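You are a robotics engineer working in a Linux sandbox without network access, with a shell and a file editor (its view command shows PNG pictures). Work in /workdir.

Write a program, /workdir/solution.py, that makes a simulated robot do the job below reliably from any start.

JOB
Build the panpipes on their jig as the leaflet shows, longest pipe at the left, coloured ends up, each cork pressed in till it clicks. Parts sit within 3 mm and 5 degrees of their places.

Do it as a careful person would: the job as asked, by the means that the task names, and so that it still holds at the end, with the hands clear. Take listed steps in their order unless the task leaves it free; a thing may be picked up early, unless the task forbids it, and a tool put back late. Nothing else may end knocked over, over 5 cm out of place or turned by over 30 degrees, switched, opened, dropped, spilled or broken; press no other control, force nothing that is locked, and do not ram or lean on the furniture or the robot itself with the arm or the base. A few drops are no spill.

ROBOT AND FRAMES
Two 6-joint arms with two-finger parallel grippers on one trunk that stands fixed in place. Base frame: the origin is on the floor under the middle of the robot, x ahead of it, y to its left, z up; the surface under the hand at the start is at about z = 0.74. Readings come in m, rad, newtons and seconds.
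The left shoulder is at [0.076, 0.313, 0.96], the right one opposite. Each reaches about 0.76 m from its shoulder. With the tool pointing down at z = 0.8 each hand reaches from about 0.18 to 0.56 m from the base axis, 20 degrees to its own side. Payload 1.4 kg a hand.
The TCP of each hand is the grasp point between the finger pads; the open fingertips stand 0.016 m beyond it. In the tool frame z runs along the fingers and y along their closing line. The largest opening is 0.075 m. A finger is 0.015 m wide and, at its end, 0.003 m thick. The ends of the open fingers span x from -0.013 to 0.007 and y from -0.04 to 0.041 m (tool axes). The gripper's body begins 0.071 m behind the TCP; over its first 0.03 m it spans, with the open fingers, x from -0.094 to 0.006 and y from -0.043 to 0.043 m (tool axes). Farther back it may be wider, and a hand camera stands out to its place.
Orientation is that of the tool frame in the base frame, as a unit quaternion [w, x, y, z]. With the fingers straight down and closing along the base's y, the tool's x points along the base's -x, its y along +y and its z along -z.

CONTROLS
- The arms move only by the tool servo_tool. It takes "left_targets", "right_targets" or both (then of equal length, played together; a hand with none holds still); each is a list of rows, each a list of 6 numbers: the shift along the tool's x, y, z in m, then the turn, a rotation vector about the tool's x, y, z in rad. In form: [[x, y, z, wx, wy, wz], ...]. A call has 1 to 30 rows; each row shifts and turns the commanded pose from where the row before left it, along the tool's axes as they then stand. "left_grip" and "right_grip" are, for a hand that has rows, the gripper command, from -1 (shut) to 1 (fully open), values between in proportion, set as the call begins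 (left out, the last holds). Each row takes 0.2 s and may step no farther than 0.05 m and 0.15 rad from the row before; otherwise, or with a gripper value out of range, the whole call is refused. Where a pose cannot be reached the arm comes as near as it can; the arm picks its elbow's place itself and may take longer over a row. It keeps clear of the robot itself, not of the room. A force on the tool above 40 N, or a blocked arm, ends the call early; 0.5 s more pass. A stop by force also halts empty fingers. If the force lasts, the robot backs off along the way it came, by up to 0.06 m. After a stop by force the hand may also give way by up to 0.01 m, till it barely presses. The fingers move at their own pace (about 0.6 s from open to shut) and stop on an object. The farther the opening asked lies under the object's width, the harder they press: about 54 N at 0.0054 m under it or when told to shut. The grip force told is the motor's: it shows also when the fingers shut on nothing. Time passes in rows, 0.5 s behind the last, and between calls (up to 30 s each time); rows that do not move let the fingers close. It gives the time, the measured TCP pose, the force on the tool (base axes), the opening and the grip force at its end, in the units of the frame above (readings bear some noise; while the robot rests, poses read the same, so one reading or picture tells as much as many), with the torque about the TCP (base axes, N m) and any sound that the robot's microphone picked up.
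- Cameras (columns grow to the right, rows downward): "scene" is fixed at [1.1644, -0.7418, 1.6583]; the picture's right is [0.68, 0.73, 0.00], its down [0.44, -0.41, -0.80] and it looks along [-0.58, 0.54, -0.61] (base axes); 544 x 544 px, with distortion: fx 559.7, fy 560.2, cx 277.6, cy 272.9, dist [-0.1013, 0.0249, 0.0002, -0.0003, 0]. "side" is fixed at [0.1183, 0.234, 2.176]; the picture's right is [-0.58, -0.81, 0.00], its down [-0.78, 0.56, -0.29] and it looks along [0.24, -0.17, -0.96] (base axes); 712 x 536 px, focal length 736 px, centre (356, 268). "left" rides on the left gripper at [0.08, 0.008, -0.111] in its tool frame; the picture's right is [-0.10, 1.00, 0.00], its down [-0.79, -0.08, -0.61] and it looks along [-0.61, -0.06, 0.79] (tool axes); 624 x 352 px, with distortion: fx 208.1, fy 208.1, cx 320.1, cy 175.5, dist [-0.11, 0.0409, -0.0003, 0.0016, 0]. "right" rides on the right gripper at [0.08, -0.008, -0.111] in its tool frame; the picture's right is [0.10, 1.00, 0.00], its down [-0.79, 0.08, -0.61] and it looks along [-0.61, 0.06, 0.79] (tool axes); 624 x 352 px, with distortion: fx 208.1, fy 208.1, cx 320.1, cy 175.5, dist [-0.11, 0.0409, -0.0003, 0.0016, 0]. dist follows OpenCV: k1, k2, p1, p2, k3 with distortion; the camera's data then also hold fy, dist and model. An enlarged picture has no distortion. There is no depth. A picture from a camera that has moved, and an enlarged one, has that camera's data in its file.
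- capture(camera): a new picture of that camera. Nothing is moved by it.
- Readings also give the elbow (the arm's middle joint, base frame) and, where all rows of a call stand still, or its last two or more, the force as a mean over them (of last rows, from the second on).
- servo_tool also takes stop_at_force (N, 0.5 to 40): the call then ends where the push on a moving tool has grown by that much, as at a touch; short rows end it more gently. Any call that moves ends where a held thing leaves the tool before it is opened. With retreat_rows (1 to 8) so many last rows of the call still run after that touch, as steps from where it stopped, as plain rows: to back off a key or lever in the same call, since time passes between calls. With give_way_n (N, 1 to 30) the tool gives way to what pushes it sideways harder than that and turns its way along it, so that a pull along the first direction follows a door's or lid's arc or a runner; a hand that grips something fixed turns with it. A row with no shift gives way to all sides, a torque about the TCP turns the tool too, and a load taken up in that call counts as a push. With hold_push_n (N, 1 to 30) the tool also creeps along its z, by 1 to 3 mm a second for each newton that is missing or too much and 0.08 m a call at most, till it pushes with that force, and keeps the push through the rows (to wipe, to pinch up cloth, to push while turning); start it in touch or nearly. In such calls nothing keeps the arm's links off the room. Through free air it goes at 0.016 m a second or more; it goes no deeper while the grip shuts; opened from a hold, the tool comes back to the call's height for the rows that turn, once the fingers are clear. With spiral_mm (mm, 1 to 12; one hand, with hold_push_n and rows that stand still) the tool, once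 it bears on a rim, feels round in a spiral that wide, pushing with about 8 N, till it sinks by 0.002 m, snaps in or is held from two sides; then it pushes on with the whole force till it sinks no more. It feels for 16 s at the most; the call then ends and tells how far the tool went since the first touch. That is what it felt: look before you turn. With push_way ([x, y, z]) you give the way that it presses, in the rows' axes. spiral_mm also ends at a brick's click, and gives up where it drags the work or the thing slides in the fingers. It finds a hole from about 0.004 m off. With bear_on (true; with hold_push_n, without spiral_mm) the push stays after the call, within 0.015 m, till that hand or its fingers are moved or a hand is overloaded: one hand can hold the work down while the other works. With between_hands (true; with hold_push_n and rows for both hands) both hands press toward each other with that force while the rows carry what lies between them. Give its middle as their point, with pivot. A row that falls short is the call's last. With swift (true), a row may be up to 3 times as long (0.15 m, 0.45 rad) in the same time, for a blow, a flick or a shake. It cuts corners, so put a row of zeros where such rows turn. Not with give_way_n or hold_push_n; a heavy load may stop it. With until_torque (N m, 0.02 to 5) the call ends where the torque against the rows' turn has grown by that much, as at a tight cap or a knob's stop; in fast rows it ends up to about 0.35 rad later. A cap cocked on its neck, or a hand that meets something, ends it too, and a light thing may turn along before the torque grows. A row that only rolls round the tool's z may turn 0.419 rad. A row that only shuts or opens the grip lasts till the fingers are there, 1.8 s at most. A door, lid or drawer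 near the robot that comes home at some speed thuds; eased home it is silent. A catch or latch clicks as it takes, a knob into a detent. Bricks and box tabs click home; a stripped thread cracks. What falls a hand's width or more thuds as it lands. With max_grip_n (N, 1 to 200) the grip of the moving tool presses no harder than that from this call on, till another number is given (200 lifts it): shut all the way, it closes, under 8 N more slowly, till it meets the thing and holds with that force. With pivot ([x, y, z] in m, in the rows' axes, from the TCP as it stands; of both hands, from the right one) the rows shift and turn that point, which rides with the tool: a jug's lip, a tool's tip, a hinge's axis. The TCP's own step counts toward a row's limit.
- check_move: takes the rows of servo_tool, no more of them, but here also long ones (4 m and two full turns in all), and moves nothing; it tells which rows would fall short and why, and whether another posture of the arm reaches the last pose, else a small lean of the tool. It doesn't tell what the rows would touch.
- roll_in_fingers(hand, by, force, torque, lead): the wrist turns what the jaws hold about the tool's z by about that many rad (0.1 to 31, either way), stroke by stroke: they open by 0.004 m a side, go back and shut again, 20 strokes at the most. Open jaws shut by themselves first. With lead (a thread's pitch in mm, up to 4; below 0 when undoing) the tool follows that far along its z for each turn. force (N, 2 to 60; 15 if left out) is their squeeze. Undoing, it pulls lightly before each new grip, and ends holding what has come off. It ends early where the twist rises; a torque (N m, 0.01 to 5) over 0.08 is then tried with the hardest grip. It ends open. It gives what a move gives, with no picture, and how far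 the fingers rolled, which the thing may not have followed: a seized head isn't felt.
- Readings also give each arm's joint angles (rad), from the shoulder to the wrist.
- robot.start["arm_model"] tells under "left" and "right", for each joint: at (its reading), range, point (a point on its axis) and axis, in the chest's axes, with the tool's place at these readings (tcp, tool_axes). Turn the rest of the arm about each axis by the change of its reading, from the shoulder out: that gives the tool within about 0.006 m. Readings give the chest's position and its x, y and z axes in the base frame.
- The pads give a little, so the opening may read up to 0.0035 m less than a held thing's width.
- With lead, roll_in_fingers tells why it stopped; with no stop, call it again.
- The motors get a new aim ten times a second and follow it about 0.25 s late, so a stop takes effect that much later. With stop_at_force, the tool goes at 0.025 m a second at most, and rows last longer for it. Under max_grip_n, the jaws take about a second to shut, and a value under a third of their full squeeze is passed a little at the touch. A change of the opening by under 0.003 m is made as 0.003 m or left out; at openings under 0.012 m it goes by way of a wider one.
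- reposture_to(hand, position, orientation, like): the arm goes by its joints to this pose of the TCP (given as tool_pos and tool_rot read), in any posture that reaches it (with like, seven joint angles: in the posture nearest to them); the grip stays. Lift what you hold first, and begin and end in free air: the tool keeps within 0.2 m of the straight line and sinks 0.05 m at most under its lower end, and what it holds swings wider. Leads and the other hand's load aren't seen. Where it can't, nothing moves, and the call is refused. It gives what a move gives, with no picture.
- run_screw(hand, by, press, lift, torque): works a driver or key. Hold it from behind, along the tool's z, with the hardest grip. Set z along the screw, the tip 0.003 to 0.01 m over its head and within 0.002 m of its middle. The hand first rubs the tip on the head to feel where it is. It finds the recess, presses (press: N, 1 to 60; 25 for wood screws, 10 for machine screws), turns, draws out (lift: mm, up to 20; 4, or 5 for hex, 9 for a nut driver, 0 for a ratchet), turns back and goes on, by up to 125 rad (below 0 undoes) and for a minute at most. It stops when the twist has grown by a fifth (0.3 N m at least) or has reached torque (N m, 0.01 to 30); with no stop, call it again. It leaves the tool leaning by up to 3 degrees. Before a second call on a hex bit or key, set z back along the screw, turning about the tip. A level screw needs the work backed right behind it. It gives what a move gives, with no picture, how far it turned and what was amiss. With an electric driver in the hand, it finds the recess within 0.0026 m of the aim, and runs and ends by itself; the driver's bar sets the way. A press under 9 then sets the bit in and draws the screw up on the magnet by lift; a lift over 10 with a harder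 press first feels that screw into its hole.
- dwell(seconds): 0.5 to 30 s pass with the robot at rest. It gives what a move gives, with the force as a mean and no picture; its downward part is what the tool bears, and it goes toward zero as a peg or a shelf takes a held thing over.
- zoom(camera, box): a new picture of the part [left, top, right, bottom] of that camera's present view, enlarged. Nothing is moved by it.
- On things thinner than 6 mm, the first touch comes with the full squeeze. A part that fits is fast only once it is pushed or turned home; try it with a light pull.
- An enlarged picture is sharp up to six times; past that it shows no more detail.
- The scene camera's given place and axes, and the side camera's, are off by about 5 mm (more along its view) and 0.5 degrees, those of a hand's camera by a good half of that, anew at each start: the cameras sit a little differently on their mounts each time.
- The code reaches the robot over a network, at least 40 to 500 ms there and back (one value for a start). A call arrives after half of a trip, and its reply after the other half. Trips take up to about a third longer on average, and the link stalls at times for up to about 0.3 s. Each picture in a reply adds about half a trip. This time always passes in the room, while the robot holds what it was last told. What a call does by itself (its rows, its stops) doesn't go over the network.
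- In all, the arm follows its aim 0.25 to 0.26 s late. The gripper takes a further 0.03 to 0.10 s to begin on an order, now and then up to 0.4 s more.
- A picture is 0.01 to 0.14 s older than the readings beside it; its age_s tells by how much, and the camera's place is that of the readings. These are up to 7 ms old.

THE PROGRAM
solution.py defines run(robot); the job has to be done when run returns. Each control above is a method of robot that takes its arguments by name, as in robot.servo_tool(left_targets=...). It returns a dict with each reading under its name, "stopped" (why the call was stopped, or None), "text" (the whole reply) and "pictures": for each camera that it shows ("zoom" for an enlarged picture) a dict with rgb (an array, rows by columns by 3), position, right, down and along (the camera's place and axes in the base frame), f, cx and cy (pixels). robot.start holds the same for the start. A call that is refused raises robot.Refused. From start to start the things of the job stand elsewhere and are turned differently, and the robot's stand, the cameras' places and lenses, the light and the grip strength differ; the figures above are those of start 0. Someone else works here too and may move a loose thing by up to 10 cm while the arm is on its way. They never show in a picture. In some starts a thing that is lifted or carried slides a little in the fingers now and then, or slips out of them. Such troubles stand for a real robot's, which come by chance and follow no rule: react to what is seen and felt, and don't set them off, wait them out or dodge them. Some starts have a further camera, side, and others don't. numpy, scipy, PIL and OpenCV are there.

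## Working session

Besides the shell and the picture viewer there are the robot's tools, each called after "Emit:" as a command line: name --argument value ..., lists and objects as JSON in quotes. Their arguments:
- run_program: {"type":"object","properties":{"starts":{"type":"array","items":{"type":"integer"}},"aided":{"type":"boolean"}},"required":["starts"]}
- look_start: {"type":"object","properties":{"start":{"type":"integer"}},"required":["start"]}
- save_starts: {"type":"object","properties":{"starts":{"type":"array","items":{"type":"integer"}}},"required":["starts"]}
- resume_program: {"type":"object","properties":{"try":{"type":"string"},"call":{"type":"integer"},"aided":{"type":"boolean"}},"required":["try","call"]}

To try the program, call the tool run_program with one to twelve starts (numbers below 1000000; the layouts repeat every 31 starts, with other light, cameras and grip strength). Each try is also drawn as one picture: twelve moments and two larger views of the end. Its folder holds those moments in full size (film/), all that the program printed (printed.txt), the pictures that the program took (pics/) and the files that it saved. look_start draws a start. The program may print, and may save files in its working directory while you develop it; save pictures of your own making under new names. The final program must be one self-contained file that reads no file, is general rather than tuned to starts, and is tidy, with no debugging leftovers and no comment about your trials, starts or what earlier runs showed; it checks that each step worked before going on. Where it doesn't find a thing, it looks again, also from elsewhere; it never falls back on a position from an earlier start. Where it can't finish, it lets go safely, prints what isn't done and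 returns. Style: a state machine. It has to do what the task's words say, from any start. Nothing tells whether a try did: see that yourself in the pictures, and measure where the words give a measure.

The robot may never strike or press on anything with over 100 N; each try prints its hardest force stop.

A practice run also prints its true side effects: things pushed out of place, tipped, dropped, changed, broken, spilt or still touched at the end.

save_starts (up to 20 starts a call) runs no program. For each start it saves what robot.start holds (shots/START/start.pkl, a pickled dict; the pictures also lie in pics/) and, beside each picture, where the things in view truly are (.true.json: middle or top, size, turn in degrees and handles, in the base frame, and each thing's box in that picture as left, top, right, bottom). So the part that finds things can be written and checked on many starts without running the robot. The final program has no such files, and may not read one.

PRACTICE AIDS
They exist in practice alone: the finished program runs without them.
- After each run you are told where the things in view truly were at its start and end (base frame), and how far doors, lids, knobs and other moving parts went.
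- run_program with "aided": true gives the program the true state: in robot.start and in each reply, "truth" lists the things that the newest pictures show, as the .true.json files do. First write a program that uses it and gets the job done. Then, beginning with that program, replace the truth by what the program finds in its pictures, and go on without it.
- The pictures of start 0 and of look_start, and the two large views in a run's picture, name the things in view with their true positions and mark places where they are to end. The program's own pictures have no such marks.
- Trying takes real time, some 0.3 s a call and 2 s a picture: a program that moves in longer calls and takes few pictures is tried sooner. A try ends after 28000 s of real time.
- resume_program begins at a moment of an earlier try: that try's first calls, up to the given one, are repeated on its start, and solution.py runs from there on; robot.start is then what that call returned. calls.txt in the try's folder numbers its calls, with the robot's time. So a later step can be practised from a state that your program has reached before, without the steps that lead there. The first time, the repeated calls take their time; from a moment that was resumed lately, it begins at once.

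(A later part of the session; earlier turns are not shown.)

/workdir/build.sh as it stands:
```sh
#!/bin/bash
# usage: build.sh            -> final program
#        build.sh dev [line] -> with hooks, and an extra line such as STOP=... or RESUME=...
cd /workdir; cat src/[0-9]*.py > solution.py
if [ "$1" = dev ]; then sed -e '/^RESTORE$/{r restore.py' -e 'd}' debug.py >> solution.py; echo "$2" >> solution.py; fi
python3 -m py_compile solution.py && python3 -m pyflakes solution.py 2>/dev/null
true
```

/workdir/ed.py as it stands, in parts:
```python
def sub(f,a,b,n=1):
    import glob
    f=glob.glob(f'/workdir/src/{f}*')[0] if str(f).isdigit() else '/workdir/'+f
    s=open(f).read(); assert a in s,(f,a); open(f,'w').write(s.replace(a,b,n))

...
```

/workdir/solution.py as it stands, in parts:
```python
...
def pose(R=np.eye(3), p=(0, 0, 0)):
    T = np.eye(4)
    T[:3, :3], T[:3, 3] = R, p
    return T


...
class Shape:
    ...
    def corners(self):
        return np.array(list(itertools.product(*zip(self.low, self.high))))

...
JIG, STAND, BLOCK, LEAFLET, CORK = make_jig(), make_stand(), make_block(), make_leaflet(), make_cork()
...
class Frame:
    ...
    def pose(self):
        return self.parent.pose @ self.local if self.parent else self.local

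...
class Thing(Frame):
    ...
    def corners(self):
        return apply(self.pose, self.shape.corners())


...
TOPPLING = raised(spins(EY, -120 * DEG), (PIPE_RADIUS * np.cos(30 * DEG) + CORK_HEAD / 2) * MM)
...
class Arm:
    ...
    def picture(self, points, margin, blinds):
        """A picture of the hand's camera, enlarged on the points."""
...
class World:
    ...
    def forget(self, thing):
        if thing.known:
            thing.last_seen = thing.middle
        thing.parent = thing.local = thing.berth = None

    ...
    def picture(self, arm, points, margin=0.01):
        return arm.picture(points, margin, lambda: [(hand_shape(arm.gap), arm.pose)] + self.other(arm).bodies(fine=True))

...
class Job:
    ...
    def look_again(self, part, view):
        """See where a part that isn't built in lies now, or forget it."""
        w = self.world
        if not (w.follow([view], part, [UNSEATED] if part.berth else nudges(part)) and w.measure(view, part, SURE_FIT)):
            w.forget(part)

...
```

```bash
cd /workdir && cat src/78_moves.py && sed -n 1,252p src/75_world.py
```

```text
# ---------------------------------------------------------------- choosing moves

Move = collections.namedtuple("Move", "cost arm part hold grips berth")
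NO_MOVE = Move(np.inf, *[None] * 5)
PICK_PLAY, RELEASE_PLAY = 9, 6
PICK_WAY = upward(0, 0.02, 0.045)
EASY, DEAD_END, DETOUR_PRICE, MOST_GRIPS = 4.5, 30.0, 2.0, 80
PUT_DOWN_AREA = (0.27, 0.55, -0.32, 0.36)


def cheapest(moves):
    return min([NO_MOVE] + moves, key=lambda move: move.cost)


def handling(world, arm, part, grips, poses, way, usable=True):
    """For each of the part's poses and each usable grip: the least cost of holding it there, and the hold that has it."""
    holds = grips.holds
    costs = np.full((len(poses),) + holds.shape[:2], np.inf)
    usable = np.broadcast_to(usable, len(holds))
    space = world.space(arm, grips.gaps((PICK_PLAY + RELEASE_PLAY) / 2), [part], alone=True)
    costs[:, usable] = space.cost(np.array(poses)[:, None, None] @ holds[usable], way)
    return costs.min(-1), holds[np.arange(len(holds)), costs.argmin(-1)]


def picks(world, part):
    """For each arm and kind of grip: the costs of taking the part where it is, and the holds."""
    for arm, grips in itertools.product(world.arms, part.grips):
        costs, holds = handling(world, arm, part, grips, [part.pose], part.berth.way if part.berth else PICK_WAY)
        costs = costs[0] + grips.prices
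        costs[np.argsort(costs)[MOST_GRIPS:]] = np.inf
        yield arm, grips, costs, holds[0]


def placings(world, part, berth):
    """For each arm: the costs of putting the part into the berth, by grip."""
    return {arm: handling(world, arm, part, part.grips[0], [berth.pose], berth.way)[0][0] for arm in world.arms}


def spare_berths(world, part, count):
    """Free pegs for a pipe, and places on the table with room round them. A cork on its head is only tipped till it topples."""
    berths = [peg for peg in world.stand_pegs + world.jig_pegs if part in world.pipes and world.is_free(peg)]
    rest = TOPPLING if part in world.corks and part.pose[2, 2] < -0.4 else part.rests[0]
    places = RANDOM.uniform(PUT_DOWN_AREA[::2] + (-np.pi,), PUT_DOWN_AREA[1::2] + (np.pi,), (40 * count, 3))
    poses = np.array([flat_pose(x, y, TABLE, yaw) @ rest for x, y, yaw in places])
    roomy = poses[gaps_to(part.shape, poses, world.bodies(part) + FIXED_BODIES) > 0.022]
    return berths + [Berth(None, T) for T in roomy[:count]]


def detour(world, part, takings, ends):
    """The best first move to a spare berth, from where the part can be put in at the costs ends."""
    best, main = NO_MOVE, part.grips[0]
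    takings = [taking for taking in takings if np.isfinite(taking[2]).any()]
    for _ in range(8 if takings else 0):
        berths = spare_berths(world, part, 24)
        poses, way = [berth.pose for berth in berths], max(berths, key=lambda berth: berth.entry).way
        onward = np.min([(handling(world, arm, part, main, poses, way, np.isfinite(end))[0] + end + main.prices).min(1)
                         for arm, end in ends.items()], 0)
        for arm, grips, costs, holds in takings:
            total = handling(world, arm, part, grips, poses, way, np.isfinite(costs))[0] + costs + np.minimum(onward, DEAD_END)[:, None]
            k, j = np.unravel_index(total.argmin(), total.shape)
            best = cheapest([best, Move(total[k, j] + DETOUR_PRICE, arm, part, holds[j], grips, berths[k])])
        if best.cost < EASY + DETOUR_PRICE:
            break
    return best


def plan_move(world, parts, berths):
    """The best move that brings one of these like parts into one of the berths, or on its way there."""
    ends = {berth: placings(world, parts[0], berth) for berth in berths}
    takings = {part: list(picks(world, part)) for part in parts}
    direct = [Move((costs + ends[berth][arm]).min() + berth.price, arm, part, holds[(costs + ends[berth][arm]).argmin()], grips, berth)
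              for berth in berths for part in parts for arm, grips, costs, holds in takings[part] if grips is part.grips[0]]
    best = cheapest(direct)
    easiest = {arm: np.min([ends[berth][arm] + berth.price for berth in berths], 0) for arm in world.arms}
    for k, part in enumerate(sorted(parts, key=lambda part: min(taking[2].min() for taking in takings[part]))):
        if best.cost > (DEAD_END if k else EASY) and np.isfinite(list(easiest.values())).any():
            best = cheapest([best, detour(world, part, takings[part], easiest)])
    return best


def plan_press(world, cork):
    """The arm, its pose on the cork and the point of its shut fingertips that press with the least leverage on the wrist."""
    stances = list(itertools.product(range(-180, 180, 10), range(-20, 21, 5), range(-5, 41, 5)))
    poses = np.array([pose(tool_rotation(heading * DEG, tilt * DEG, lean * DEG)) for heading, lean, tilt in stances])
    points = np.array([(np.interp(tilt, (-3, 3), (FINGER_BACK, FINGER_FRONT)), 0, TIP) for _, _, tilt in stances]) * MM
    top = apply(cork.pose, EZ * CORK_HEAD * MM)
    poses[:, :3, 3] = top - apply(poses, points[:, None])[:, 0]
    options = []
    for arm in world.arms:
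        levers = point_slopes(link_poses(arm.hand, joint_angles(arm.hand, poses)[0]), top)[:, 3:, 2]
        costs = world.space(arm, [0], [cork], alone=True).cost(poses, upward(0, 0.02)) + np.linalg.norm(levers, axis=1) / 0.02
        options.append((costs.min(), arm, inv(cork.pose) @ poses[costs.argmin()], points[costs.argmin()]))
    return min(options, key=lambda option: option[0])


# ---------------------------------------------------------------- the table and what is seen on it

ON_TABLE = spread((40, 40, 0.15), (0.08, 0.08, 8))
TURNED = spread((4, 4, 1), (0.3, 0.3, 8))
SEATED = spread((0.35, 0.35, 0.15), (0.25, 0.25, 0.1))
FALLEN_IN = spread((2, 2, 4), (3, 3, 1.5))
BAD_FIT, POOR_FIT, GOOD_FIT, SURE_FIT = 0.35, 0.45, 0.55, 0.7


def around(point, margin=0.13):
    """The region (x0, x1, y0, y1) round a point."""
    return point[0] - margin, point[0] + margin, point[1] - margin, point[1] + margin


def regions_round(point):
    """The regions on the table that lie diagonally next to a point."""
    return [around(point[:2] + step) for step in itertools.product((-0.12, 0.12), repeat=2) if point[0] + step[0] > NEAR_EDGE]


def corners_of(region, height=0.0):
    return np.array(list(itertools.product(region[:2], region[2:], (TABLE, TABLE + height))))


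def is_borne(shape, T, bodies):
    """Whether the table or the bodies bear a shape under its middle, or on both sides of it."""
    centres = apply(T, shape.balls[:, :3])
    over, under = ball_gaps(shape, upward(0, -0.002) @ T, bodies)
    resting = (under < np.minimum(over - 0.001, 0.002)) | (centres[:, 2] - shape.balls[:, 3] < TABLE + 0.002)
    feet = (centres - centres.mean(0))[resting, :2]
    return (feet @ feet.T).min(initial=1.0) < 0.01 ** 2


class World:
    """The arms and the things, with the means to find and to measure them."""

    def __init__(self, robot):
        self.belief, self.heard = Belief(), collections.Counter()
        self.left, self.right = self.arms = [Arm(robot, hand, self.belief, self.heard) for hand in HANDS]
        self.jig = Thing("jig", JIG, range(-24, 25, 4))
        self.stand = Thing("pipe stand", STAND, range(-88, 89, 4))
        self.block = Thing("cork block", BLOCK, range(-44, 45, 4))
        self.leaflet = Thing("leaflet", LEAFLET, range(-28, 29, 4), [spins(EY, LEAFLET_LEAN)], 0.008)
        self.plain, self.strap = new_band("plain band", PLAIN_BAND), new_band("strap band", STRAP_BAND)
        self.pipes, self.corks = [new_pipe(k) for k in range(8)], [new_cork() for _ in range(8)]
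        self.parts = [self.plain] + self.pipes + [self.strap] + self.corks
        self.things = [self.jig, self.stand, self.block, self.leaflet] + self.parts

        pegs = [(0, peg_offset(k), JIG_TOP) for k in range(8)]
        self.stand_pegs = [socket(self.stand, (x, y, STAND_TOP), STAND_PEG) for x, y in STAND_PEGS]
        self.jig_pegs = [socket(self.jig, peg, PEG_TOP - JIG_TOP) for peg in pegs]
        self.holes = [socket(self.block, (x, y, BLOCK_TOP), CORK_STEM, CORK_STEM) for x, y in BLOCK_HOLES]
        self.mouths = [socket(pipe, (0, 0, length), CORK_STEM, CORK_STEM, True) for pipe, length in zip(self.pipes, PIPE_LENGTHS)]
        self.homes = {pipe: [socket(self.jig, peg, PEG_TOP - JIG_TOP, final=True)] for pipe, peg in zip(self.pipes, pegs)}
        self.homes[self.plain] = [band_pocket(self.jig)]
        self.homes[self.strap] = [strap_posts(self.jig), strap_posts(self.jig, (13, 6), 0.6), strap_posts(self.jig, (25, 14, 8), 1.2)]
        for pipe, peg in zip(self.pipes, self.stand_pegs):
            self.seat(pipe, peg)

    def other(self, arm):
        return self.right if arm is self.left else self.left

    def bodies(self, *without):
        return [(t.shape, t.pose) for t in self.things if t.known and t not in without]

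    def space(self, arm, gaps=(), without=(), alone=False, more=()):
        """The arm's free space as things are, or alone: with the other arm out of the way and no load."""
        bodies = self.bodies(arm.load, *without) + FIXED_BODIES + list(more) + ([] if alone else self.other(arm).bodies())
        carried = (arm.load.shape, arm.load.local) if arm.load and not alone else None
        return Space(arm.chain, bodies, gaps or [arm.gap], carried, arm.shunned)

    def put(self, thing, parent, local, cov):
        thing.parent, thing.local, thing.berth = parent, local, None
        self.belief.restart(thing, cov)

    def put_on_table(self, thing, T, cov=ON_TABLE):
        self.put(thing, None, T, level_spread(cov, T))

    def seat(self, part, berth):
        self.put(part, berth.base, berth.seat, SEATED)
        part.berth = berth

    def forget(self, thing):
        if thing.known:
            thing.last_seen = thing.middle
        thing.parent = thing.local = thing.berth = None

    def is_free(self, berth):
        """Whether a peg or a hole is known and has no round part in it."""
        return berth.base.known and not any(p.parent is berth.base and p.known and norm(p.local[:3, 3] - berth.seat[:3, 3]) < 0.008
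                                            for p in self.pipes + self.corks)

    def looks_of(self, thing):
        """The shape by which a thing is seen, and the bodies that may hide it."""
        if thing is not self.stand:
            return thing.shape, self.bodies(thing)
        riders = [k for k, pipe in enumerate(self.pipes) if pipe.berth is self.stand_pegs[k]]
        return make_stand(tuple(riders)), self.bodies(thing, *[self.pipes[k] for k in riders])

    def doubt(self, view, frame, shape):
        """How a frame's pose in a view depends on the errors, and its covariance with the picture's own."""
        slopes, cov = self.belief.relation(frame, view.update().frame)
        middle = (shape.low + shape.high) / 2
        blur = 0.06 + 0.15 * norm(apply(frame.pose, middle) - view.pose[:3, 3]) / view.f / MM
        turn = blur * MM / norm(shape.high - middle) / DEG
        return slopes, cov + carry_spread(spread(blur, turn), shift(middle))

    def picture(self, arm, points, margin=0.01):
        return arm.picture(points, margin, lambda: [(hand_shape(arm.gap), arm.pose)] + self.other(arm).bodies(fine=True))

    def measure(self, view, thing, least=GOOD_FIT):
        """Fit a known thing in a view, and believe the fit if it is good."""
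        return self.fit_frame(view, thing, *self.looks_of(thing), least)

    def fit_frame(self, view, frame, shape, others, least):
        slopes, cov = self.doubt(view, frame, shape)
        fit = search(shape, frame.pose, [view], cov, others)
        fit.accepted = fit.reaches(least)
        if fit:
            self.belief.absorb(slopes, cov, to_step(inv(frame.pose) @ fit.pose), fit.cov)
        return fit

    def in_sight(self, view, thing):
        """How much of a thing's outline should show in a view."""
        shape, others = self.looks_of(thing)
        return Outline(view.update(), shape, thing.pose, others).weights.sum()

    def measure_all(self, view, things):
        """Measure things that stand still. If the plainest of them isn't where it should be, doubt the arm's reading."""
        known = (thing for thing in things if thing.known)
        for k, thing in enumerate(sorted(known, key=lambda t: -self.in_sight(view, t) * (2 if t is self.jig else 1))):
            fit = self.measure(view, thing)
            if k == 0 and fit.share < SURE_FIT and fit.seen > 3 * ENOUGH_SEEN:
                play = view.frame.parent.parent
                if self.catch_up([view], thing, play, [(8 * Arm.PLAY, SURE_FIT, 0.1), (30 * Arm.PLAY, SURE_FIT, 0.15)]):
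                    self.measure(view, thing)

    def catch_up(self, views, thing, mover, trials):
        """If a thing fits clearly better after a move of the frame mover, believe that move, and tell so.

        A trial is: the move's covariance, the share at which it isn't needed, and the gain in share that it must bring.
        """
        shape, others = self.looks_of(thing)
        slopes, cov = [self.doubt(view, thing, shape) for view in views][0]
        best, used = search(shape, thing.pose, views, cov, others), None
        for slack, enough, gain in trials:
            if best.share < enough:
                wider = cov + carry_spread(slack, inv(thing.pose) @ mover.pose)
                moved = search(shape, thing.pose, views, wider, others)
                step = to_step(inv(thing.pose) @ moved.pose)
                likely = mover is not thing or step @ np.linalg.solve(wider, step) < 4 ** 2
                if likely and moved.reaches(max(GOOD_FIT, best.share + gain)):
                    best, used = moved, (slack, wider)
        if used:
            self.belief.loosen(mover, used[0])
            self.belief.absorb(slopes, used[1], to_step(inv(thing.pose) @ best.pose), 4 * best.cov)
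        return bool(used)

    def follow(self, views, thing, slacks, worst=BAD_FIT):
        """Measure a thing that may have moved by one of the slacks. Tells whether the views agree on where it is."""
        self.catch_up(views, thing, thing, zip(slacks, (0.9, 0.65), (0.05, 0.15)))
        fits = [self.measure(view, thing, POOR_FIT) for view in views]
        return any(fits) and not any(fit.seen > ENOUGH_SEEN and fit.share < worst for fit in fits)

    def turn_round(self, view, part):
        """If a part on the table fits the view clearly better end for end, believe that, and tell so."""
        poses = shift(part.middle) @ HALF_TURNS @ shift(-part.middle) @ part.pose
        same, turned = (search(part.shape, T, [view.update()], level_spread(TURNED, T), self.bodies(part)) for T in poses)
        better = turned.reaches(max(SURE_FIT, same.share + 0.1))
        if better:
            self.put_on_table(part, turned.pose, TURNED / 4)
        return better

    def landmarks(self, berth):
        """The things that show where a berth is."""
        if berth.base in (self.stand, self.block):
            return [berth.base]
        near = [part for part in self.pipes + self.corks if part.placed and norm((part.middle - berth.pose[:3, 3])[:2]) < 0.03]
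        return [self.jig] + ([pipe for pipe in self.pipes if pipe.placed] if berth in self.homes[self.strap] else near)

    def measure_fingers(self, view, arm):
        bare = copy.copy(view)
        bare.blinds = list
        return self.fit_frame(bare, arm.tool, hand_shape(arm.gap), self.bodies(), SURE_FIT)

    def find(self, view, thing, region):
        """Look for a thing that rests on the table somewhere in the region."""
        shape, others = self.looks_of(thing)
        middle, trials = (shape.low + shape.high) / 2, []
        poses = [T for stances in thing.stances() for T in sweep(shape, stances, [view.update()], region, thing.step, 4, others)]
        for T in (T for T in poses if thing not in self.parts or is_borne(shape, T, others)):
            self.put_on_table(thing, T)
            cov = self.doubt(view, thing, shape)[1]
            across = linalg.null_space((middle - apply(inv(T), view.pose[:3, 3]))[None]).T @ adjoint(shift(-middle))[:3]
            near = cov - cov @ across.T @ np.linalg.inv(across @ cov @ across.T + thing.step ** 2 * np.eye(2)) @ across @ cov
            rough = search(shape, T, [view], near, others)
            trials.append((refine(shape, rough.pose, [view], cov, others, anchor=T, widths=(1.2, 0.9)), T))
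        thing.local = None
        trials = [(fit, T) for fit, T in trials if gaps_to(shape, fit.pose[None], others)[0] > -OVERLAP
                  and view.shows(apply(fit.pose, shape.edges[:, :3]), others).mean() > 0.3]
        fit, T = max(trials, key=lambda trial: trial[0].merit, default=(Fit(None, None), None))
        if fit.merit < GOOD_FIT:
            return False
        self.put_on_table(thing, T)
        slopes, cov = self.doubt(view, thing, shape)
        self.belief.absorb(slopes, cov, to_step(inv(T) @ fit.pose), fit.cov)
        return True

    def locate(self, view, things, region):
        """Look for those of some like things that aren't known: at their free berths, and on the table."""
        missing = [thing for thing in things if not thing.known]
        berths = (self.holes if things[0] in self.corks else self.stand_pegs + self.jig_pegs if things[0] in self.pipes
                  else self.homes.get(things[0], [])[:1])
        for berth in berths:
            if missing and self.is_free(berth):
                self.put(missing[0], berth.base, berth.seat, FALLEN_IN) if berth.final else self.seat(missing[0], berth)
                if self.measure(view, missing[0], least=SURE_FIT):
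                    missing.pop(0)
                else:
                    missing[0].parent = missing[0].local = missing[0].berth = None
        return all(self.find(view, thing, region) for thing in missing)

    def vantage(self, arm, points, subjects=(), distance=0.2, working=None):
        """A free pose from which the arm's camera sees the points.

        If the other arm is working its way to a pose, the view is to be free of it then too, and across its own view.
        """
        count, target, other = 2500, points.mean(0), self.other(arm)
        space = self.space(arm, more=other.bodies(T=working))
        in_the_way = self.bodies(*subjects) + other.bodies(True) + other.bodies(True, working)
        options = []
        for wanted in (7, 8, 9, 10, 11, 12):
            heading = yaw_of(target - arm_base(arm.hand)) + RANDOM.uniform(-110, 110, count) * DEG
            dip, off, roll = (RANDOM.uniform(low, high, count) * DEG for low, high in ((10, 80), (8, 20), (-50, 50)))
            away = distance * RANDOM.uniform(0.9, 2.0, count)
            sight = spins(EZ, heading) @ spins(EY, dip)
            poses = sight @ spins(EX, roll) @ spins(EY, off - np.pi / 2) @ pose(TOOL_DOWN)
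            eyes = target - away[:, None] * sight[:, :3, 0]
            poses[:, :3, 3] = eyes - poses[:, :3, :3] @ arm.camera.local[:3, 3]
            costs = space.cost(poses, upward(0), wanted=FAR, least=0.018) + 3 * away / distance
            if working is not None:
                costs += 8 * (sight[:, :3, 0] @ unit(target - other.camera.pose[:3, 3])) ** 2
            for T in arm.shunned:
                costs += 2 * np.maximum(sight[:, :3, 0] @ unit(target - (T @ arm.camera.local)[:3, 3]), 0) ** 8
            options += [(costs[k] + 8 * hidden(points, eyes[k], in_the_way, 2 * MM).mean(), poses[k])
                        for k in np.argsort(costs)[:120] if np.isfinite(costs[k])]
            if any(cost < wanted for cost, _ in options):
                break
        if not options:
            raise Mishap(f"the {arm.hand} arm finds no place to look from")
        return min(options, key=lambda option: option[0])[1]
```

```bash
cd /workdir && cat src/80_job.py src/90_run.py
```

```text
# ---------------------------------------------------------------- the job

GRIP_FORCE, PRESS_FORCES = 30, np.arange(4.0, 35.0, 3.0)
JIG_ZONE, BACK_ZONE = (0.33, 0.64, -0.18, 0.32), (0.6, 0.95, -0.25, 0.38)
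LEFT_ZONE, RIGHT_ZONE = (0.21, 0.76, 0.0, 0.54), (0.21, 0.76, -0.42, 0.1)
SEARCH_SPOTS = [(x, y) for x, ys in ((0.29, (0.25, -0.2, 0.03)), (0.68, (0.33, -0.15, 0.1)), (0.48, (-0.12, 0.1, -0.34, 0.34)),
                                     (0.29, (0.46, -0.42)), (0.64, (0.52, -0.38))) for y in ys]
NUDGED, ASKEW = spread((1.5, 1.5, 0.3), (0.3, 0.3, 3)), spread((3, 3, 3), (10, 10, 10))
UNSEATED = spread((0.7, 0.7, 3), (1, 1, 0.5))
RETRY_OFFSETS = np.array([(0, 0, 0), (0, 0, 0), (1, 0, 0), (-1, 0, 0), (0, 1, 0), (0, -1, 0)]) * MM
HOVER_OFFSETS = np.outer((0, -3, 3, -6, 6, -9, 9), EY * MM)
PLACE_TOLERANCE, TURN_TOLERANCE = 2.5 * MM, 3.5 * DEG
MOST_SETBACKS, MOST_PRESSES = 12, 4


def in_hand(part, shifts, turns):
    """A covariance that is given in the tool's axes, for a part that is held."""
    return carry_spread(spread(shifts, turns), inv(part.local))


def slips(part):
    """By how much a held part may have slid between the pads: a little, or much."""
    most = 3.7 if part.shape is CORK else 7.5
    return [in_hand(part, (1.8, 0.25, 1.8), (0.6, 2.4, 0.6)), in_hand(part, (most, 1, most), (2.5, 10, 2.5))]


def nudges(thing, slacks=(NUDGED, ASKEW)):
    """By how much a loose thing may have moved since it was seen."""
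    return [level_spread(slack, thing.pose) for slack in slacks]


def misplacement(part, berth):
    """How far a part is from its place in a berth, at the worse of its two ends along y, and by what angle it leans."""
    poses = inv(berth.pose) @ part.pose @ part.grips[0].turns
    ends = (part.shape.low + part.shape.high) / 2 + np.outer((-1, 1), EY * part.shape.high[1])
    return np.linalg.norm(apply(poses, ends) - ends, axis=-1).max(1).min(), angle_between(poses[0, :3, 2], EZ)


def sits_right(part):
    """Whether a part is in its berth, but for the height by which a cork stands proud till it has clicked."""
    distance, angle = misplacement(part, part.berth)
    return distance < PLACE_TOLERANCE + 0.003 * (part.shape is CORK and not part.clicked) and angle < TURN_TOLERANCE


class Job:
    """The state machine. Each state is a method that returns the name of the next state, or None at the end."""

    def __init__(self, robot):
        self.world = w = World(robot)
        self.refused = robot.Refused
        self.steps = [([part], w.homes[part]) for part in [w.plain] + w.pipes[3::-1] + w.pipes[4:] + [w.strap]]
        self.steps += [(w.corks, [mouth]) for mouth in w.mouths]
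        self.state, self.trouble, self.setbacks, self.least_left = "survey", None, 0, np.inf
        self.move, self.seat, self.sought, self.counted, self.unseen = NO_MOVE, None, None, False, []

    def advance(self):
        """Run one state. Setbacks are counted since the last progress."""
        try:
            self.state = getattr(self, self.state)()
        except (Mishap, self.refused) as trouble:
            self.setbacks, self.trouble = self.setbacks + 1, str(trouble)
            self.state = "recover" if self.setbacks < MOST_SETBACKS + 4 else "finish"

    def think_again(self, trouble):
        """Count a setback that needs no recovery."""
        self.setbacks, self.trouble = self.setbacks + 1, trouble
        return "choose"

    def open_steps(self):
        return [(parts, berths) for parts, berths in self.steps if not any(part.berth in berths for part in parts)]

    def undone(self):
        w = self.world
        return ([f"{parts[0].name} is not on {berths[0].base.name}" for parts, berths in self.open_steps()]
                + [f"the cork in {cork.parent.name} has not clicked" for cork in w.corks if cork.placed and not cork.clicked])

    # ------------------------------------------------------------ looking

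    def park(self, arm):
        side = SIDE[arm.hand]
        T = pose(tool_rotation(side * 20 * DEG, 15 * DEG), (0.25, 0.42 * side, 1.03))
        if norm(arm.pose[:3, 3] - T[:3, 3]) > 0.03:
            arm.travel(T, self.world.space(arm))

    def draw_back(self, arm, least=0.0):
        """Raise a hand into the clear."""
        height = max(0.01 * (len(self.world.space(arm).way_up(arm.chain.q)) - 1), least)
        if height:
            arm.rise(height)

    def look_at(self, points, subjects=(), distance=0.22, arm=None):
        """Take a picture of the points from a new place, with the nearer arm."""
        w = self.world
        arm = arm or min((a for a in w.arms if not a.load), key=lambda a: norm(arm_base(a.hand) - points.mean(0)))
        if not w.other(arm).load:
            self.park(w.other(arm))
        arm.travel(w.vantage(arm, points, subjects, distance), w.space(arm))
        view = w.picture(arm, points, 0.03)
        w.measure_all(view, (w.jig, w.stand, w.block))
        return view

    def survey(self):
        """Look over the table from above with both hands' cameras."""
        w = self.world
        for arm in w.arms:
            side = SIDE[arm.hand]
            arm.travel(pose(tool_rotation(-12 * side * DEG, 25 * DEG), (0.27, 0.04 + 0.2 * side, 1.08)), w.space(arm))
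        for arm in w.arms:
            w.measure_fingers(w.picture(arm, arm.fingertips(), 0.03), arm)
        for arm, zone, things in ((w.left, JIG_ZONE, [w.jig]), (w.right, JIG_ZONE, [w.jig]),
                                  (w.left, LEFT_ZONE, [w.stand, w.plain, w.strap]), (w.right, RIGHT_ZONE, [w.block, w.plain, w.strap]),
                                  (w.left, BACK_ZONE, [w.leaflet]), (w.right, BACK_ZONE, [w.leaflet])):
            view = w.picture(arm, corners_of(zone, 0.25 * (zone is BACK_ZONE)))
            for thing in things:
                w.measure(view, thing) if thing.known else w.find(view, thing, zone)
        return "choose"

    def count_corks(self):
        """Look for the corks in and round the block, from several sides, till all are found."""
        w, self.counted = self.world, True
        for cork in w.corks:
            if cork.parent is w.block:
                w.forget(cork)
        regions = [around(w.block.middle, margin) for margin in (0.14, 0.2, 0.14)] + regions_round(w.block.middle)
        for turn, region in enumerate(regions):
            view = self.look_at(corners_of(region), w.corks, 0.26) if turn else w.picture(w.right, corners_of(region))
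            w.measure_all(view, [w.block] + w.corks)
            if w.locate(view, w.corks, region):
                break
        return "choose"

    def search(self):
        """Look for a thing where it was last seen and round there, then all over the table."""
        w, thing = self.world, self.sought
        self.counted &= thing is not w.block
        likely = thing.last_seen if thing.last_seen is not None else w.block.middle if thing in w.corks else None
        near = [] if likely is None else [around(likely)] * 2 + regions_round(likely)
        for region in near + [around(spot) for spot in SEARCH_SPOTS] * 2:
            if w.locate(self.look_at(corners_of(region), distance=0.28), [thing], region):
                return "choose"
        self.trouble = f"the {thing.name} is not to be found"
        return "finish"

    def choose(self):
        """Decide what comes next."""
        w, self.move = self.world, NO_MOVE
        left = len(self.open_steps()) + len(self.undone())
        if left < self.least_left:
            self.least_left, self.setbacks, w.left.shunned, w.right.shunned = left, 0, [], []
        if self.setbacks >= MOST_SETBACKS:
            return "finish"
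        needed = [w.jig, w.stand, w.block, w.plain, w.strap] + [part for part in w.parts if part.last_seen is not None]
        self.sought = next((thing for thing in needed if not thing.known), None)
        if self.sought:
            return "search"
        if not self.counted:
            return "count_corks"
        if not self.open_steps():
            return "inspect" if all(cork.clicked for cork in w.corks) else "press"
        parts, berths = self.open_steps()[0]
        loose = [part for part in parts if part.known and not part.placed]
        self.move = plan_move(w, loose, berths) if loose else NO_MOVE
        if self.move.arm:
            return "approach"
        self.sought = next((part for part in parts if not part.known), None)
        if self.sought:
            return "search"
        self.move = NO_MOVE._replace(part=loose[RANDOM.integers(len(loose))])
        raise Mishap(f"no hand can take the {parts[0].name}")

    # ------------------------------------------------------------ taking a part

    def before_grip(self, distance):
        """The tool's pose on its way to the grip: from above, and for a band's wall through the band's opening."""
        _, _, part, hold, grips, _ = self.move
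        return shift(distance * unit(EZ + part.pose[:3, 2] * (grips.width == BAND_WALL))) @ part.pose @ hold

    def approach(self):
        """Bring the open fingers over the part, and make sure that it is still there, unless other things hide it."""
        w = self.world
        _, arm, part, hold, grips, _ = self.move
        opening = grips.width + PICK_PLAY
        self.park(w.other(arm))
        arm.come_near([self.before_grip(distance) for distance in (0.04, 0.06, 0.08)], w.space(arm, (opening, arm.gap)),
                      opening=opening, max_grip_n=200)
        for height in (0.02, 0.007):
            view = w.picture(arm, np.vstack([part.corners(), arm.fingertips()]), 0.02)
            w.measure_fingers(view, arm)
            doubtful = part
            if part.parent not in (w.stand, w.block):
                w.measure_all(view, (w.jig, w.stand, w.block))
            elif not w.follow([view], part.parent, nudges(part.parent, [NUDGED])):
                doubtful = part.parent
            if not part.parent and w.turn_round(view, part):
                return self.think_again(f"the {part.name} lies the other way round")
            found = w.follow([view], part, [UNSEATED] if part.berth else nudges(part))
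            if not found and (doubtful is not part or w.in_sight(view, part) > (2.5 if part.berth else 1.3) * ENOUGH_SEEN):
                w.forget(doubtful)
                raise Mishap(f"the {doubtful.name} is not where it was")
            if not np.isfinite(w.space(arm, [opening - 2], [part], alone=True).cost(part.pose @ hold, PICK_WAY, least=0)):
                return self.think_again(f"the fingers have no room at the {part.name}")
            arm.glide(self.before_grip(height), 1.0, 0.006)
        return "grasp"

    def grasp(self):
        """Shut the fingers on the part and lift it."""
        w = self.world
        _, arm, part, hold, grips, _ = self.move
        arm.glide(part.pose @ hold, 1.0, 0.004)
        arm.set_fingers(0, max_grip_n=GRIP_FORCE)
        if not grips.fits(arm.gap):
            raise Mishap(f"the fingers did not close on the {part.name}")
        rise = (part.berth.way if part.berth else PICK_WAY)[-1, 2, 3]
        w.put(part, arm.tool, inv(arm.pose) @ part.pose, np.eye(6))
        w.belief.restart(part, in_hand(part, (0.8, 0.6, 0.8), (0.7, 1.5, 1.0)))
        arm.load, start, w.heard["thud"] = part, arm.pose, 0
        for share in (0.35, 1.0):
            arm.line(raised(start, share * rise), 0.006)
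            arm.trim(0.6)
        self.check_hold()
        return "carry"

    def check_hold(self, look=True):
        """Make sure that the part is still between the fingers, and see how it sits there."""
        w = self.world
        _, arm, part, _, grips, _ = self.move
        if not grips.fits(arm.gap):
            raise Mishap(f"the {part.name} has slipped out of the fingers")
        if look and not grips.rough:
            view = w.picture(arm, np.vstack([part.corners(), arm.fingertips()]))
            w.measure_fingers(view, arm)
            if not w.follow([view], part, slips(part)):
                w.belief.loosen(part, slips(part)[0] / 4)

    # ------------------------------------------------------------ putting it in

    def seat_pose(self):
        return self.move.berth.pose @ self.seat

    def tool_goal(self, passage, height, offset=np.zeros(3)):
        """The tool's pose that holds the part at a height above its seat, in its stance for a gate."""
        return shift(offset) @ self.move.berth.lift(passage, height) @ self.seat_pose() @ inv(self.move.part.local)

    def marks(self, passage):
        """A gate's marks in the part's own frame."""
        return apply(inv(self.seat), passage.marks)

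    def zone(self, passage):
        """The points round a gate that have to be seen."""
        centres = apply(raised(self.move.berth.pose, passage.height), passage.marks)
        return (centres[:, None] + list(itertools.product((-0.012, 0.012), repeat=3))).reshape(-1, 3)

    def seat_costs(self, berth, least):
        """For each of the held part's turns: the cost of putting it into the berth like that."""
        _, arm, part, _, grips, _ = self.move
        space = self.world.space(arm, grips.gaps(RELEASE_PLAY), alone=True)
        return space.cost(berth.pose @ grips.turns @ inv(part.local), berth.way, least=least)

    def carry(self):
        """Take the part to above its berth, and let the other hand's camera watch."""
        w = self.world
        _, arm, part, _, grips, berth = self.move
        costs = self.seat_costs(berth, -0.001)
        if not np.isfinite(costs.min()):
            return "set_aside"
        self.seat = grips.turns[costs.argmin()]
        self.park(w.other(arm))
        arm.come_near([self.tool_goal(berth.gates[0], berth.entry + 0.016, offset) for offset in HOVER_OFFSETS], w.space(arm))
        self.check_hold(look=berth.lying)
        if not berth.lying:
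            watcher = w.other(arm)
            points = np.vstack([self.zone(passage) for passage in berth.gates])
            post = w.vantage(watcher, points, [part, berth.base, w.jig], 0.2, self.tool_goal(berth.gates[-1], 0))
            watcher.travel(post, w.space(watcher))
            self.watch(berth.gates[0], fingers=True)
            if not np.isfinite(self.seat_costs(berth, -0.001)[costs.argmin()]):
                raise Mishap(f"the {part.name} has slid in the fingers")
        return "insert"

    def set_aside(self):
        """The part can't go in as it is held: find a spare berth for it, to take it anew."""
        berths = spare_berths(self.world, self.move.part, 150)
        costs = [self.seat_costs(berth, 0.0).min() + berth.lying * 2 for berth in berths]
        if not np.isfinite(min(costs)):
            raise Mishap(f"there is no place to put the {self.move.part.name} down")
        self.move = self.move._replace(berth=berths[np.argmin(costs)])
        return "carry"

    def watch(self, passage, fingers=False):
        """Measure the part against its berth with both cameras."""
        w = self.world
        _, arm, part, _, _, berth = self.move
        self.check_hold(look=False)
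        w.belief.loosen(part, in_hand(part, 0.1, 0.1))
        margin, zone = 0.015 if part in w.corks else 0.03, self.zone(passage)
        views = [w.picture(arm, np.vstack([zone, part.corners()]), margin), w.picture(w.other(arm), zone, margin)]
        if fingers:
            w.measure_fingers(views[0], arm)
        for view in views:
            w.measure_all(view, w.landmarks(berth))
        if not w.follow(views, part, slips(part)):
            raise Mishap(f"the {part.name} is not seen over its place")

    def standing(self, passage):
        """How far the worst of a gate's marks is beside its line, and how far the highest is above its place in the seat."""
        marks = self.marks(passage)
        offsets = apply(self.move.part.pose, marks) - apply(self.move.berth.lift(passage, 0) @ self.seat_pose(), marks)
        return np.linalg.norm(offsets[:, :2], axis=1).max(), offsets[:, 2].max()

    def pass_gate(self, passage, stop):
        """Line the part up above a gate and lower it through; where it rests on the rim, lift it and try anew."""
        arm, part = self.move.arm, self.move.part
        through = max(passage.height - 0.0026, 0.47 * passage.height)
        for offset in RETRY_OFFSETS:
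            for above in (0.006, 0.0025):
                points = apply(part.local, self.marks(passage))
                arm.glide(self.tool_goal(passage, passage.height + above, offset), 0.9, 0.004, points, tries=3)
                self.watch(passage) if above > 0.003 else None
            for below in (0.001, 0.0045, 0.0062):
                if self.standing(passage)[1] > through - 0.001:
                    arm.line(self.tool_goal(passage, max(passage.height - below, stop), offset), 0.002, points.mean(0))
            self.watch(passage)
            aside, height = self.standing(passage)
            if aside < 0.004 and height < through:
                return
        raise Mishap(f"the {part.name} does not go in")

    def insert(self):
        """Lower the part through its gates, down to its seat."""
        w = self.world
        _, arm, part, _, _, berth = self.move
        stop = 0.0015 if part in w.corks and berth.final else -0.0012
        if berth.lying:
            arm.glide(self.tool_goal(NO_GATE, 0.006), 1.5, 0.004)
            arm.line(self.tool_goal(NO_GATE, stop), 0.002)
            return "release"
        for passage in berth.gates:
            self.pass_gate(passage, stop)
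        while self.standing(passage)[1] > stop + 0.002:
            height = max(self.standing(passage)[1] - 0.01, stop)
            arm.line(self.tool_goal(passage, height), 0.003, apply(part.local, self.marks(passage)).mean(0))
            if self.standing(passage)[1] > height + 0.0035:
                raise Mishap(f"the {part.name} sticks on its way down")
            if height == stop:
                break
        return "release"

    def release(self):
        """Let go, draw the hand out upward, and look whether the part sits where it should."""
        w = self.world
        _, arm, part, _, grips, berth = self.move
        arm.set_fingers(grips.width + RELEASE_PLAY, max_grip_n=200)
        arm.load = None
        self.setbacks += not berth.final
        if berth.base:
            w.seat(part, berth)
        else:
            w.put_on_table(part, berth.seat @ self.seat, spread((2, 2, 0.15), (0.08, 0.08, 3)))
        self.draw_back(arm, 0.035)
        if w.heard["thud"]:
            w.forget(part)
            raise Mishap(f"the {part.name} has fallen")
        if berth.base:
            self.confirm(part, [w.picture(eye, part.corners(), 0.02) for eye in (arm, w.other(arm))])
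        else:
            self.look_again(part, w.picture(arm, part.corners(), 0.04))
        return "choose"

    def look_again(self, part, view):
        """See where a part that isn't built in lies now, or forget it."""
        w = self.world
        if not (w.follow([view], part, [UNSEATED] if part.berth else nudges(part)) and w.measure(view, part, SURE_FIT)):
            w.forget(part)

    def confirm(self, part, views):
        """Make sure that a part sits in its berth: by these views, or else by a new look of either hand."""
        w, berth = self.world, part.berth
        for arm in [None] + w.arms:
            views = [self.look_at(part.corners(), [part], arm=arm)] if arm else views
            for view in views:
                w.measure_all(view, [thing for thing in w.landmarks(berth) if thing is not part])
            if w.follow(views, part, [UNSEATED, 9 * UNSEATED], POOR_FIT) and part.pose[2, 3] > berth.pose[2, 3] - PLACE_TOLERANCE:
                if sits_right(part):
                    return
                part.berth = None
                raise Mishap(f"the {part.name} does not sit right")
            w.seat(part, berth)
        w.forget(part)
        raise Mishap(f"the {part.name} is not seen in its place")

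    # ------------------------------------------------------------ finishing

    def press(self):
        """Press a cork home with the shut fingertips, till it clicks; one that stays silent may have clicked on going in."""
        w = self.world
        cork = min((cork for cork in w.corks if not cork.clicked), key=lambda cork: (cork.presses, w.mouths.index(cork.berth)))
        cork.presses += 1
        if cork.presses > MOST_PRESSES:
            return "finish"
        cost, arm, hold, point = plan_press(w, cork)
        if not np.isfinite(cost):
            raise Mishap("no hand can press the cork")
        self.park(w.other(arm))
        arm.come_near(upward(0.015, 0.025, 0.035) @ cork.pose @ hold, w.space(arm), opening=0, max_grip_n=200)
        view = w.picture(arm, np.vstack([cork.corners(), cork.parent.corners()]), 0.02)
        w.measure_fingers(view, arm)
        w.measure_all(view, w.landmarks(cork.berth))
        arm.glide(raised(cork.pose @ hold, 0.004), 1.0, 0.004, [point])
        clicked_before = cork.presses > 1 and w.heard["click"] > sum(each.clicked for each in w.corks)
        cork.clicked = arm.bear_down(cork.pose @ hold, point, PRESS_FORCES) or clicked_before
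        arm.rise(0.011)
        if not cork.clicked:
            self.confirm(cork, [w.picture(arm, cork.corners(), 0.02)])
            raise Mishap(f"the cork in {cork.parent.name} does not click")
        return "choose"

    def inspect(self):
        """Look over the finished panpipes from several sides, till each part has been seen in its place."""
        w = self.world
        self.unseen = list(w.parts)
        for arm in w.arms * 3:
            if self.unseen:
                view = self.look_at(np.vstack([part.corners() for part in self.unseen]), self.unseen, 0.22, arm)
                self.unseen = [part for part in self.unseen if not (w.measure(view, part) and sits_right(part))]
        return "finish"

    def recover(self):
        """Draw back upward, and go on from what the fingers still hold."""
        w = self.world
        _, arm, part, _, grips, berth = self.move
        if arm and arm.load and not grips.fits(arm.gap):
            w.forget(part)
            arm.load = None
        if arm and not arm.load and arm.gap < grips.width + 3:
            arm.set_fingers(grips.width + PICK_PLAY, max_grip_n=200)
        for each in w.arms:
            each.shunned.append(each.goal)
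            self.draw_back(each)
        for thing in (w.stand, w.block):
            if arm and thing.known and norm(thing.middle - arm.goal[:3, 3]) < 0.2:
                w.belief.loosen(thing, nudges(thing)[0])
        if arm and arm.load:
            return "set_aside" if berth.lying or self.setbacks % 4 == 3 or self.setbacks >= MOST_SETBACKS else "carry"
        if part and part.known and not part.placed:
            self.look_again(part, self.look_at(part.corners(), [part]))
        return "choose"

    def finish(self):
        """Set down what is still held, and take the hands away."""
        for arm in self.world.arms:
            with contextlib.suppress(Mishap, self.refused):
                if arm.load:
                    arm.set_down()
                self.park(arm)
        return None


def run(robot):
    job = Job(robot)
    while job.state:
        job.advance()
    undone = job.undone()
    print(f"Not finished ({job.trouble}): " + "; ".join(undone) if undone else "The panpipes are built.")
    if job.unseen:
        print("The last look could not confirm: " + ", ".join(part.name for part in job.unseen))
```

```bash
cd /workdir && cat ed.py && cp -r src old/src_1955 && python3 - <<'E'
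from ed import *
sub('78', '''def spare_berths(world, part, count):''', '''def is_upturned_cork(part):
    return part.shape is CORK and part.pose[2, 2] < -0.4


def spare_berths(world, part, count):''')
sub('78', 'rest = TOPPLING if part in world.corks and part.pose[2, 2] < -0.4 else part.rests[0]', 'rest = TOPPLING if is_upturned_cork(part) else part.rests[0]')
sub('80', '''        else:
            self.look_again(part, w.picture(arm, part.corners(), 0.04))
''', '''        elif is_upturned_cork(part):
            w.forget(part)
        else:
            self.look_again(part, w.picture(arm, part.corners(), 0.04))
''')
E
./build.sh; grep -n "is_upturned_cork" solution.py; wc solution.py; awk 'length > 140' solution.py | wc -l; grep -n -i "debug\|pickle\|open(\|start [0-9]\|RESUME\|STOP\b\|truth" solution.py; sed -n 1,30p solution.py
```

```text
def sub(f,a,b,n=1):
    import glob
    f=glob.glob(f'/workdir/src/{f}*')[0] if str(f).isdigit() else '/workdir/'+f
    s=open(f).read(); assert a in s,(f,a); open(f,'w').write(s.replace(a,b,n))

def between(n,a,b,new):
    import glob
    f=glob.glob(f'/workdir/src/{n}_*.py')[0]; s=open(f).read(); assert s.count(a)==1,(a,s.count(a)); i=s.index(a); j=s.index(b,i+1) if b else len(s)
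    open(f,'w').write(s[:i]+new+s[j:])
1798:def is_upturned_cork(part):
1805:    rest = TOPPLING if is_upturned_cork(part) else part.rests[0]
2223:        elif is_upturned_cork(part):
  2325  15012 118944 solution.py
0
2168:    def pass_gate(self, passage, stop):
2179:                    arm.line(self.tool_goal(passage, max(passage.height - below, stop), offset), 0.002, points.mean(0))
2190:        stop = 0.0015 if part in w.corks and berth.final else -0.0012
2193:            arm.line(self.tool_goal(NO_GATE, stop), 0.002)
2196:            self.pass_gate(passage, stop)
2197:        while self.standing(passage)[1] > stop + 0.002:
2198:            height = max(self.standing(passage)[1] - 0.01, stop)
2202:            if height == stop:
"""Builds the panpipes on their jig: plain band, long pipes, short pipes, strap band, and the corks pressed home.

Everything is found and measured by fitting edge models to the pictures of the hands' cameras. One Kalman filter
holds the places of the things together with the errors of the arms' readings. One hand carries a part while the
other's camera watches it go in. The class Job, at the end of the file, is the state machine.
"""

import collections
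import contextlib
import copy
import functools
import itertools

import cv2
import numpy as np
from scipy import linalg, ndimage
from scipy.spatial import ConvexHull
from scipy.spatial.transform import Rotation

MM = 0.001
DEG = np.pi / 180
EX, EY, EZ = np.eye(3)
RANDOM = np.random.default_rng(0)


# ---------------------------------------------------------------- rigid motions

def unit(v):
    v = np.asarray(v, float)
    return v / np.maximum(np.linalg.norm(v, axis=-1, keepdims=True), 1e-12)
```

```bash
cd /workdir && cp solution.py old/solution_final_a.py
```

```text
(no output)
```

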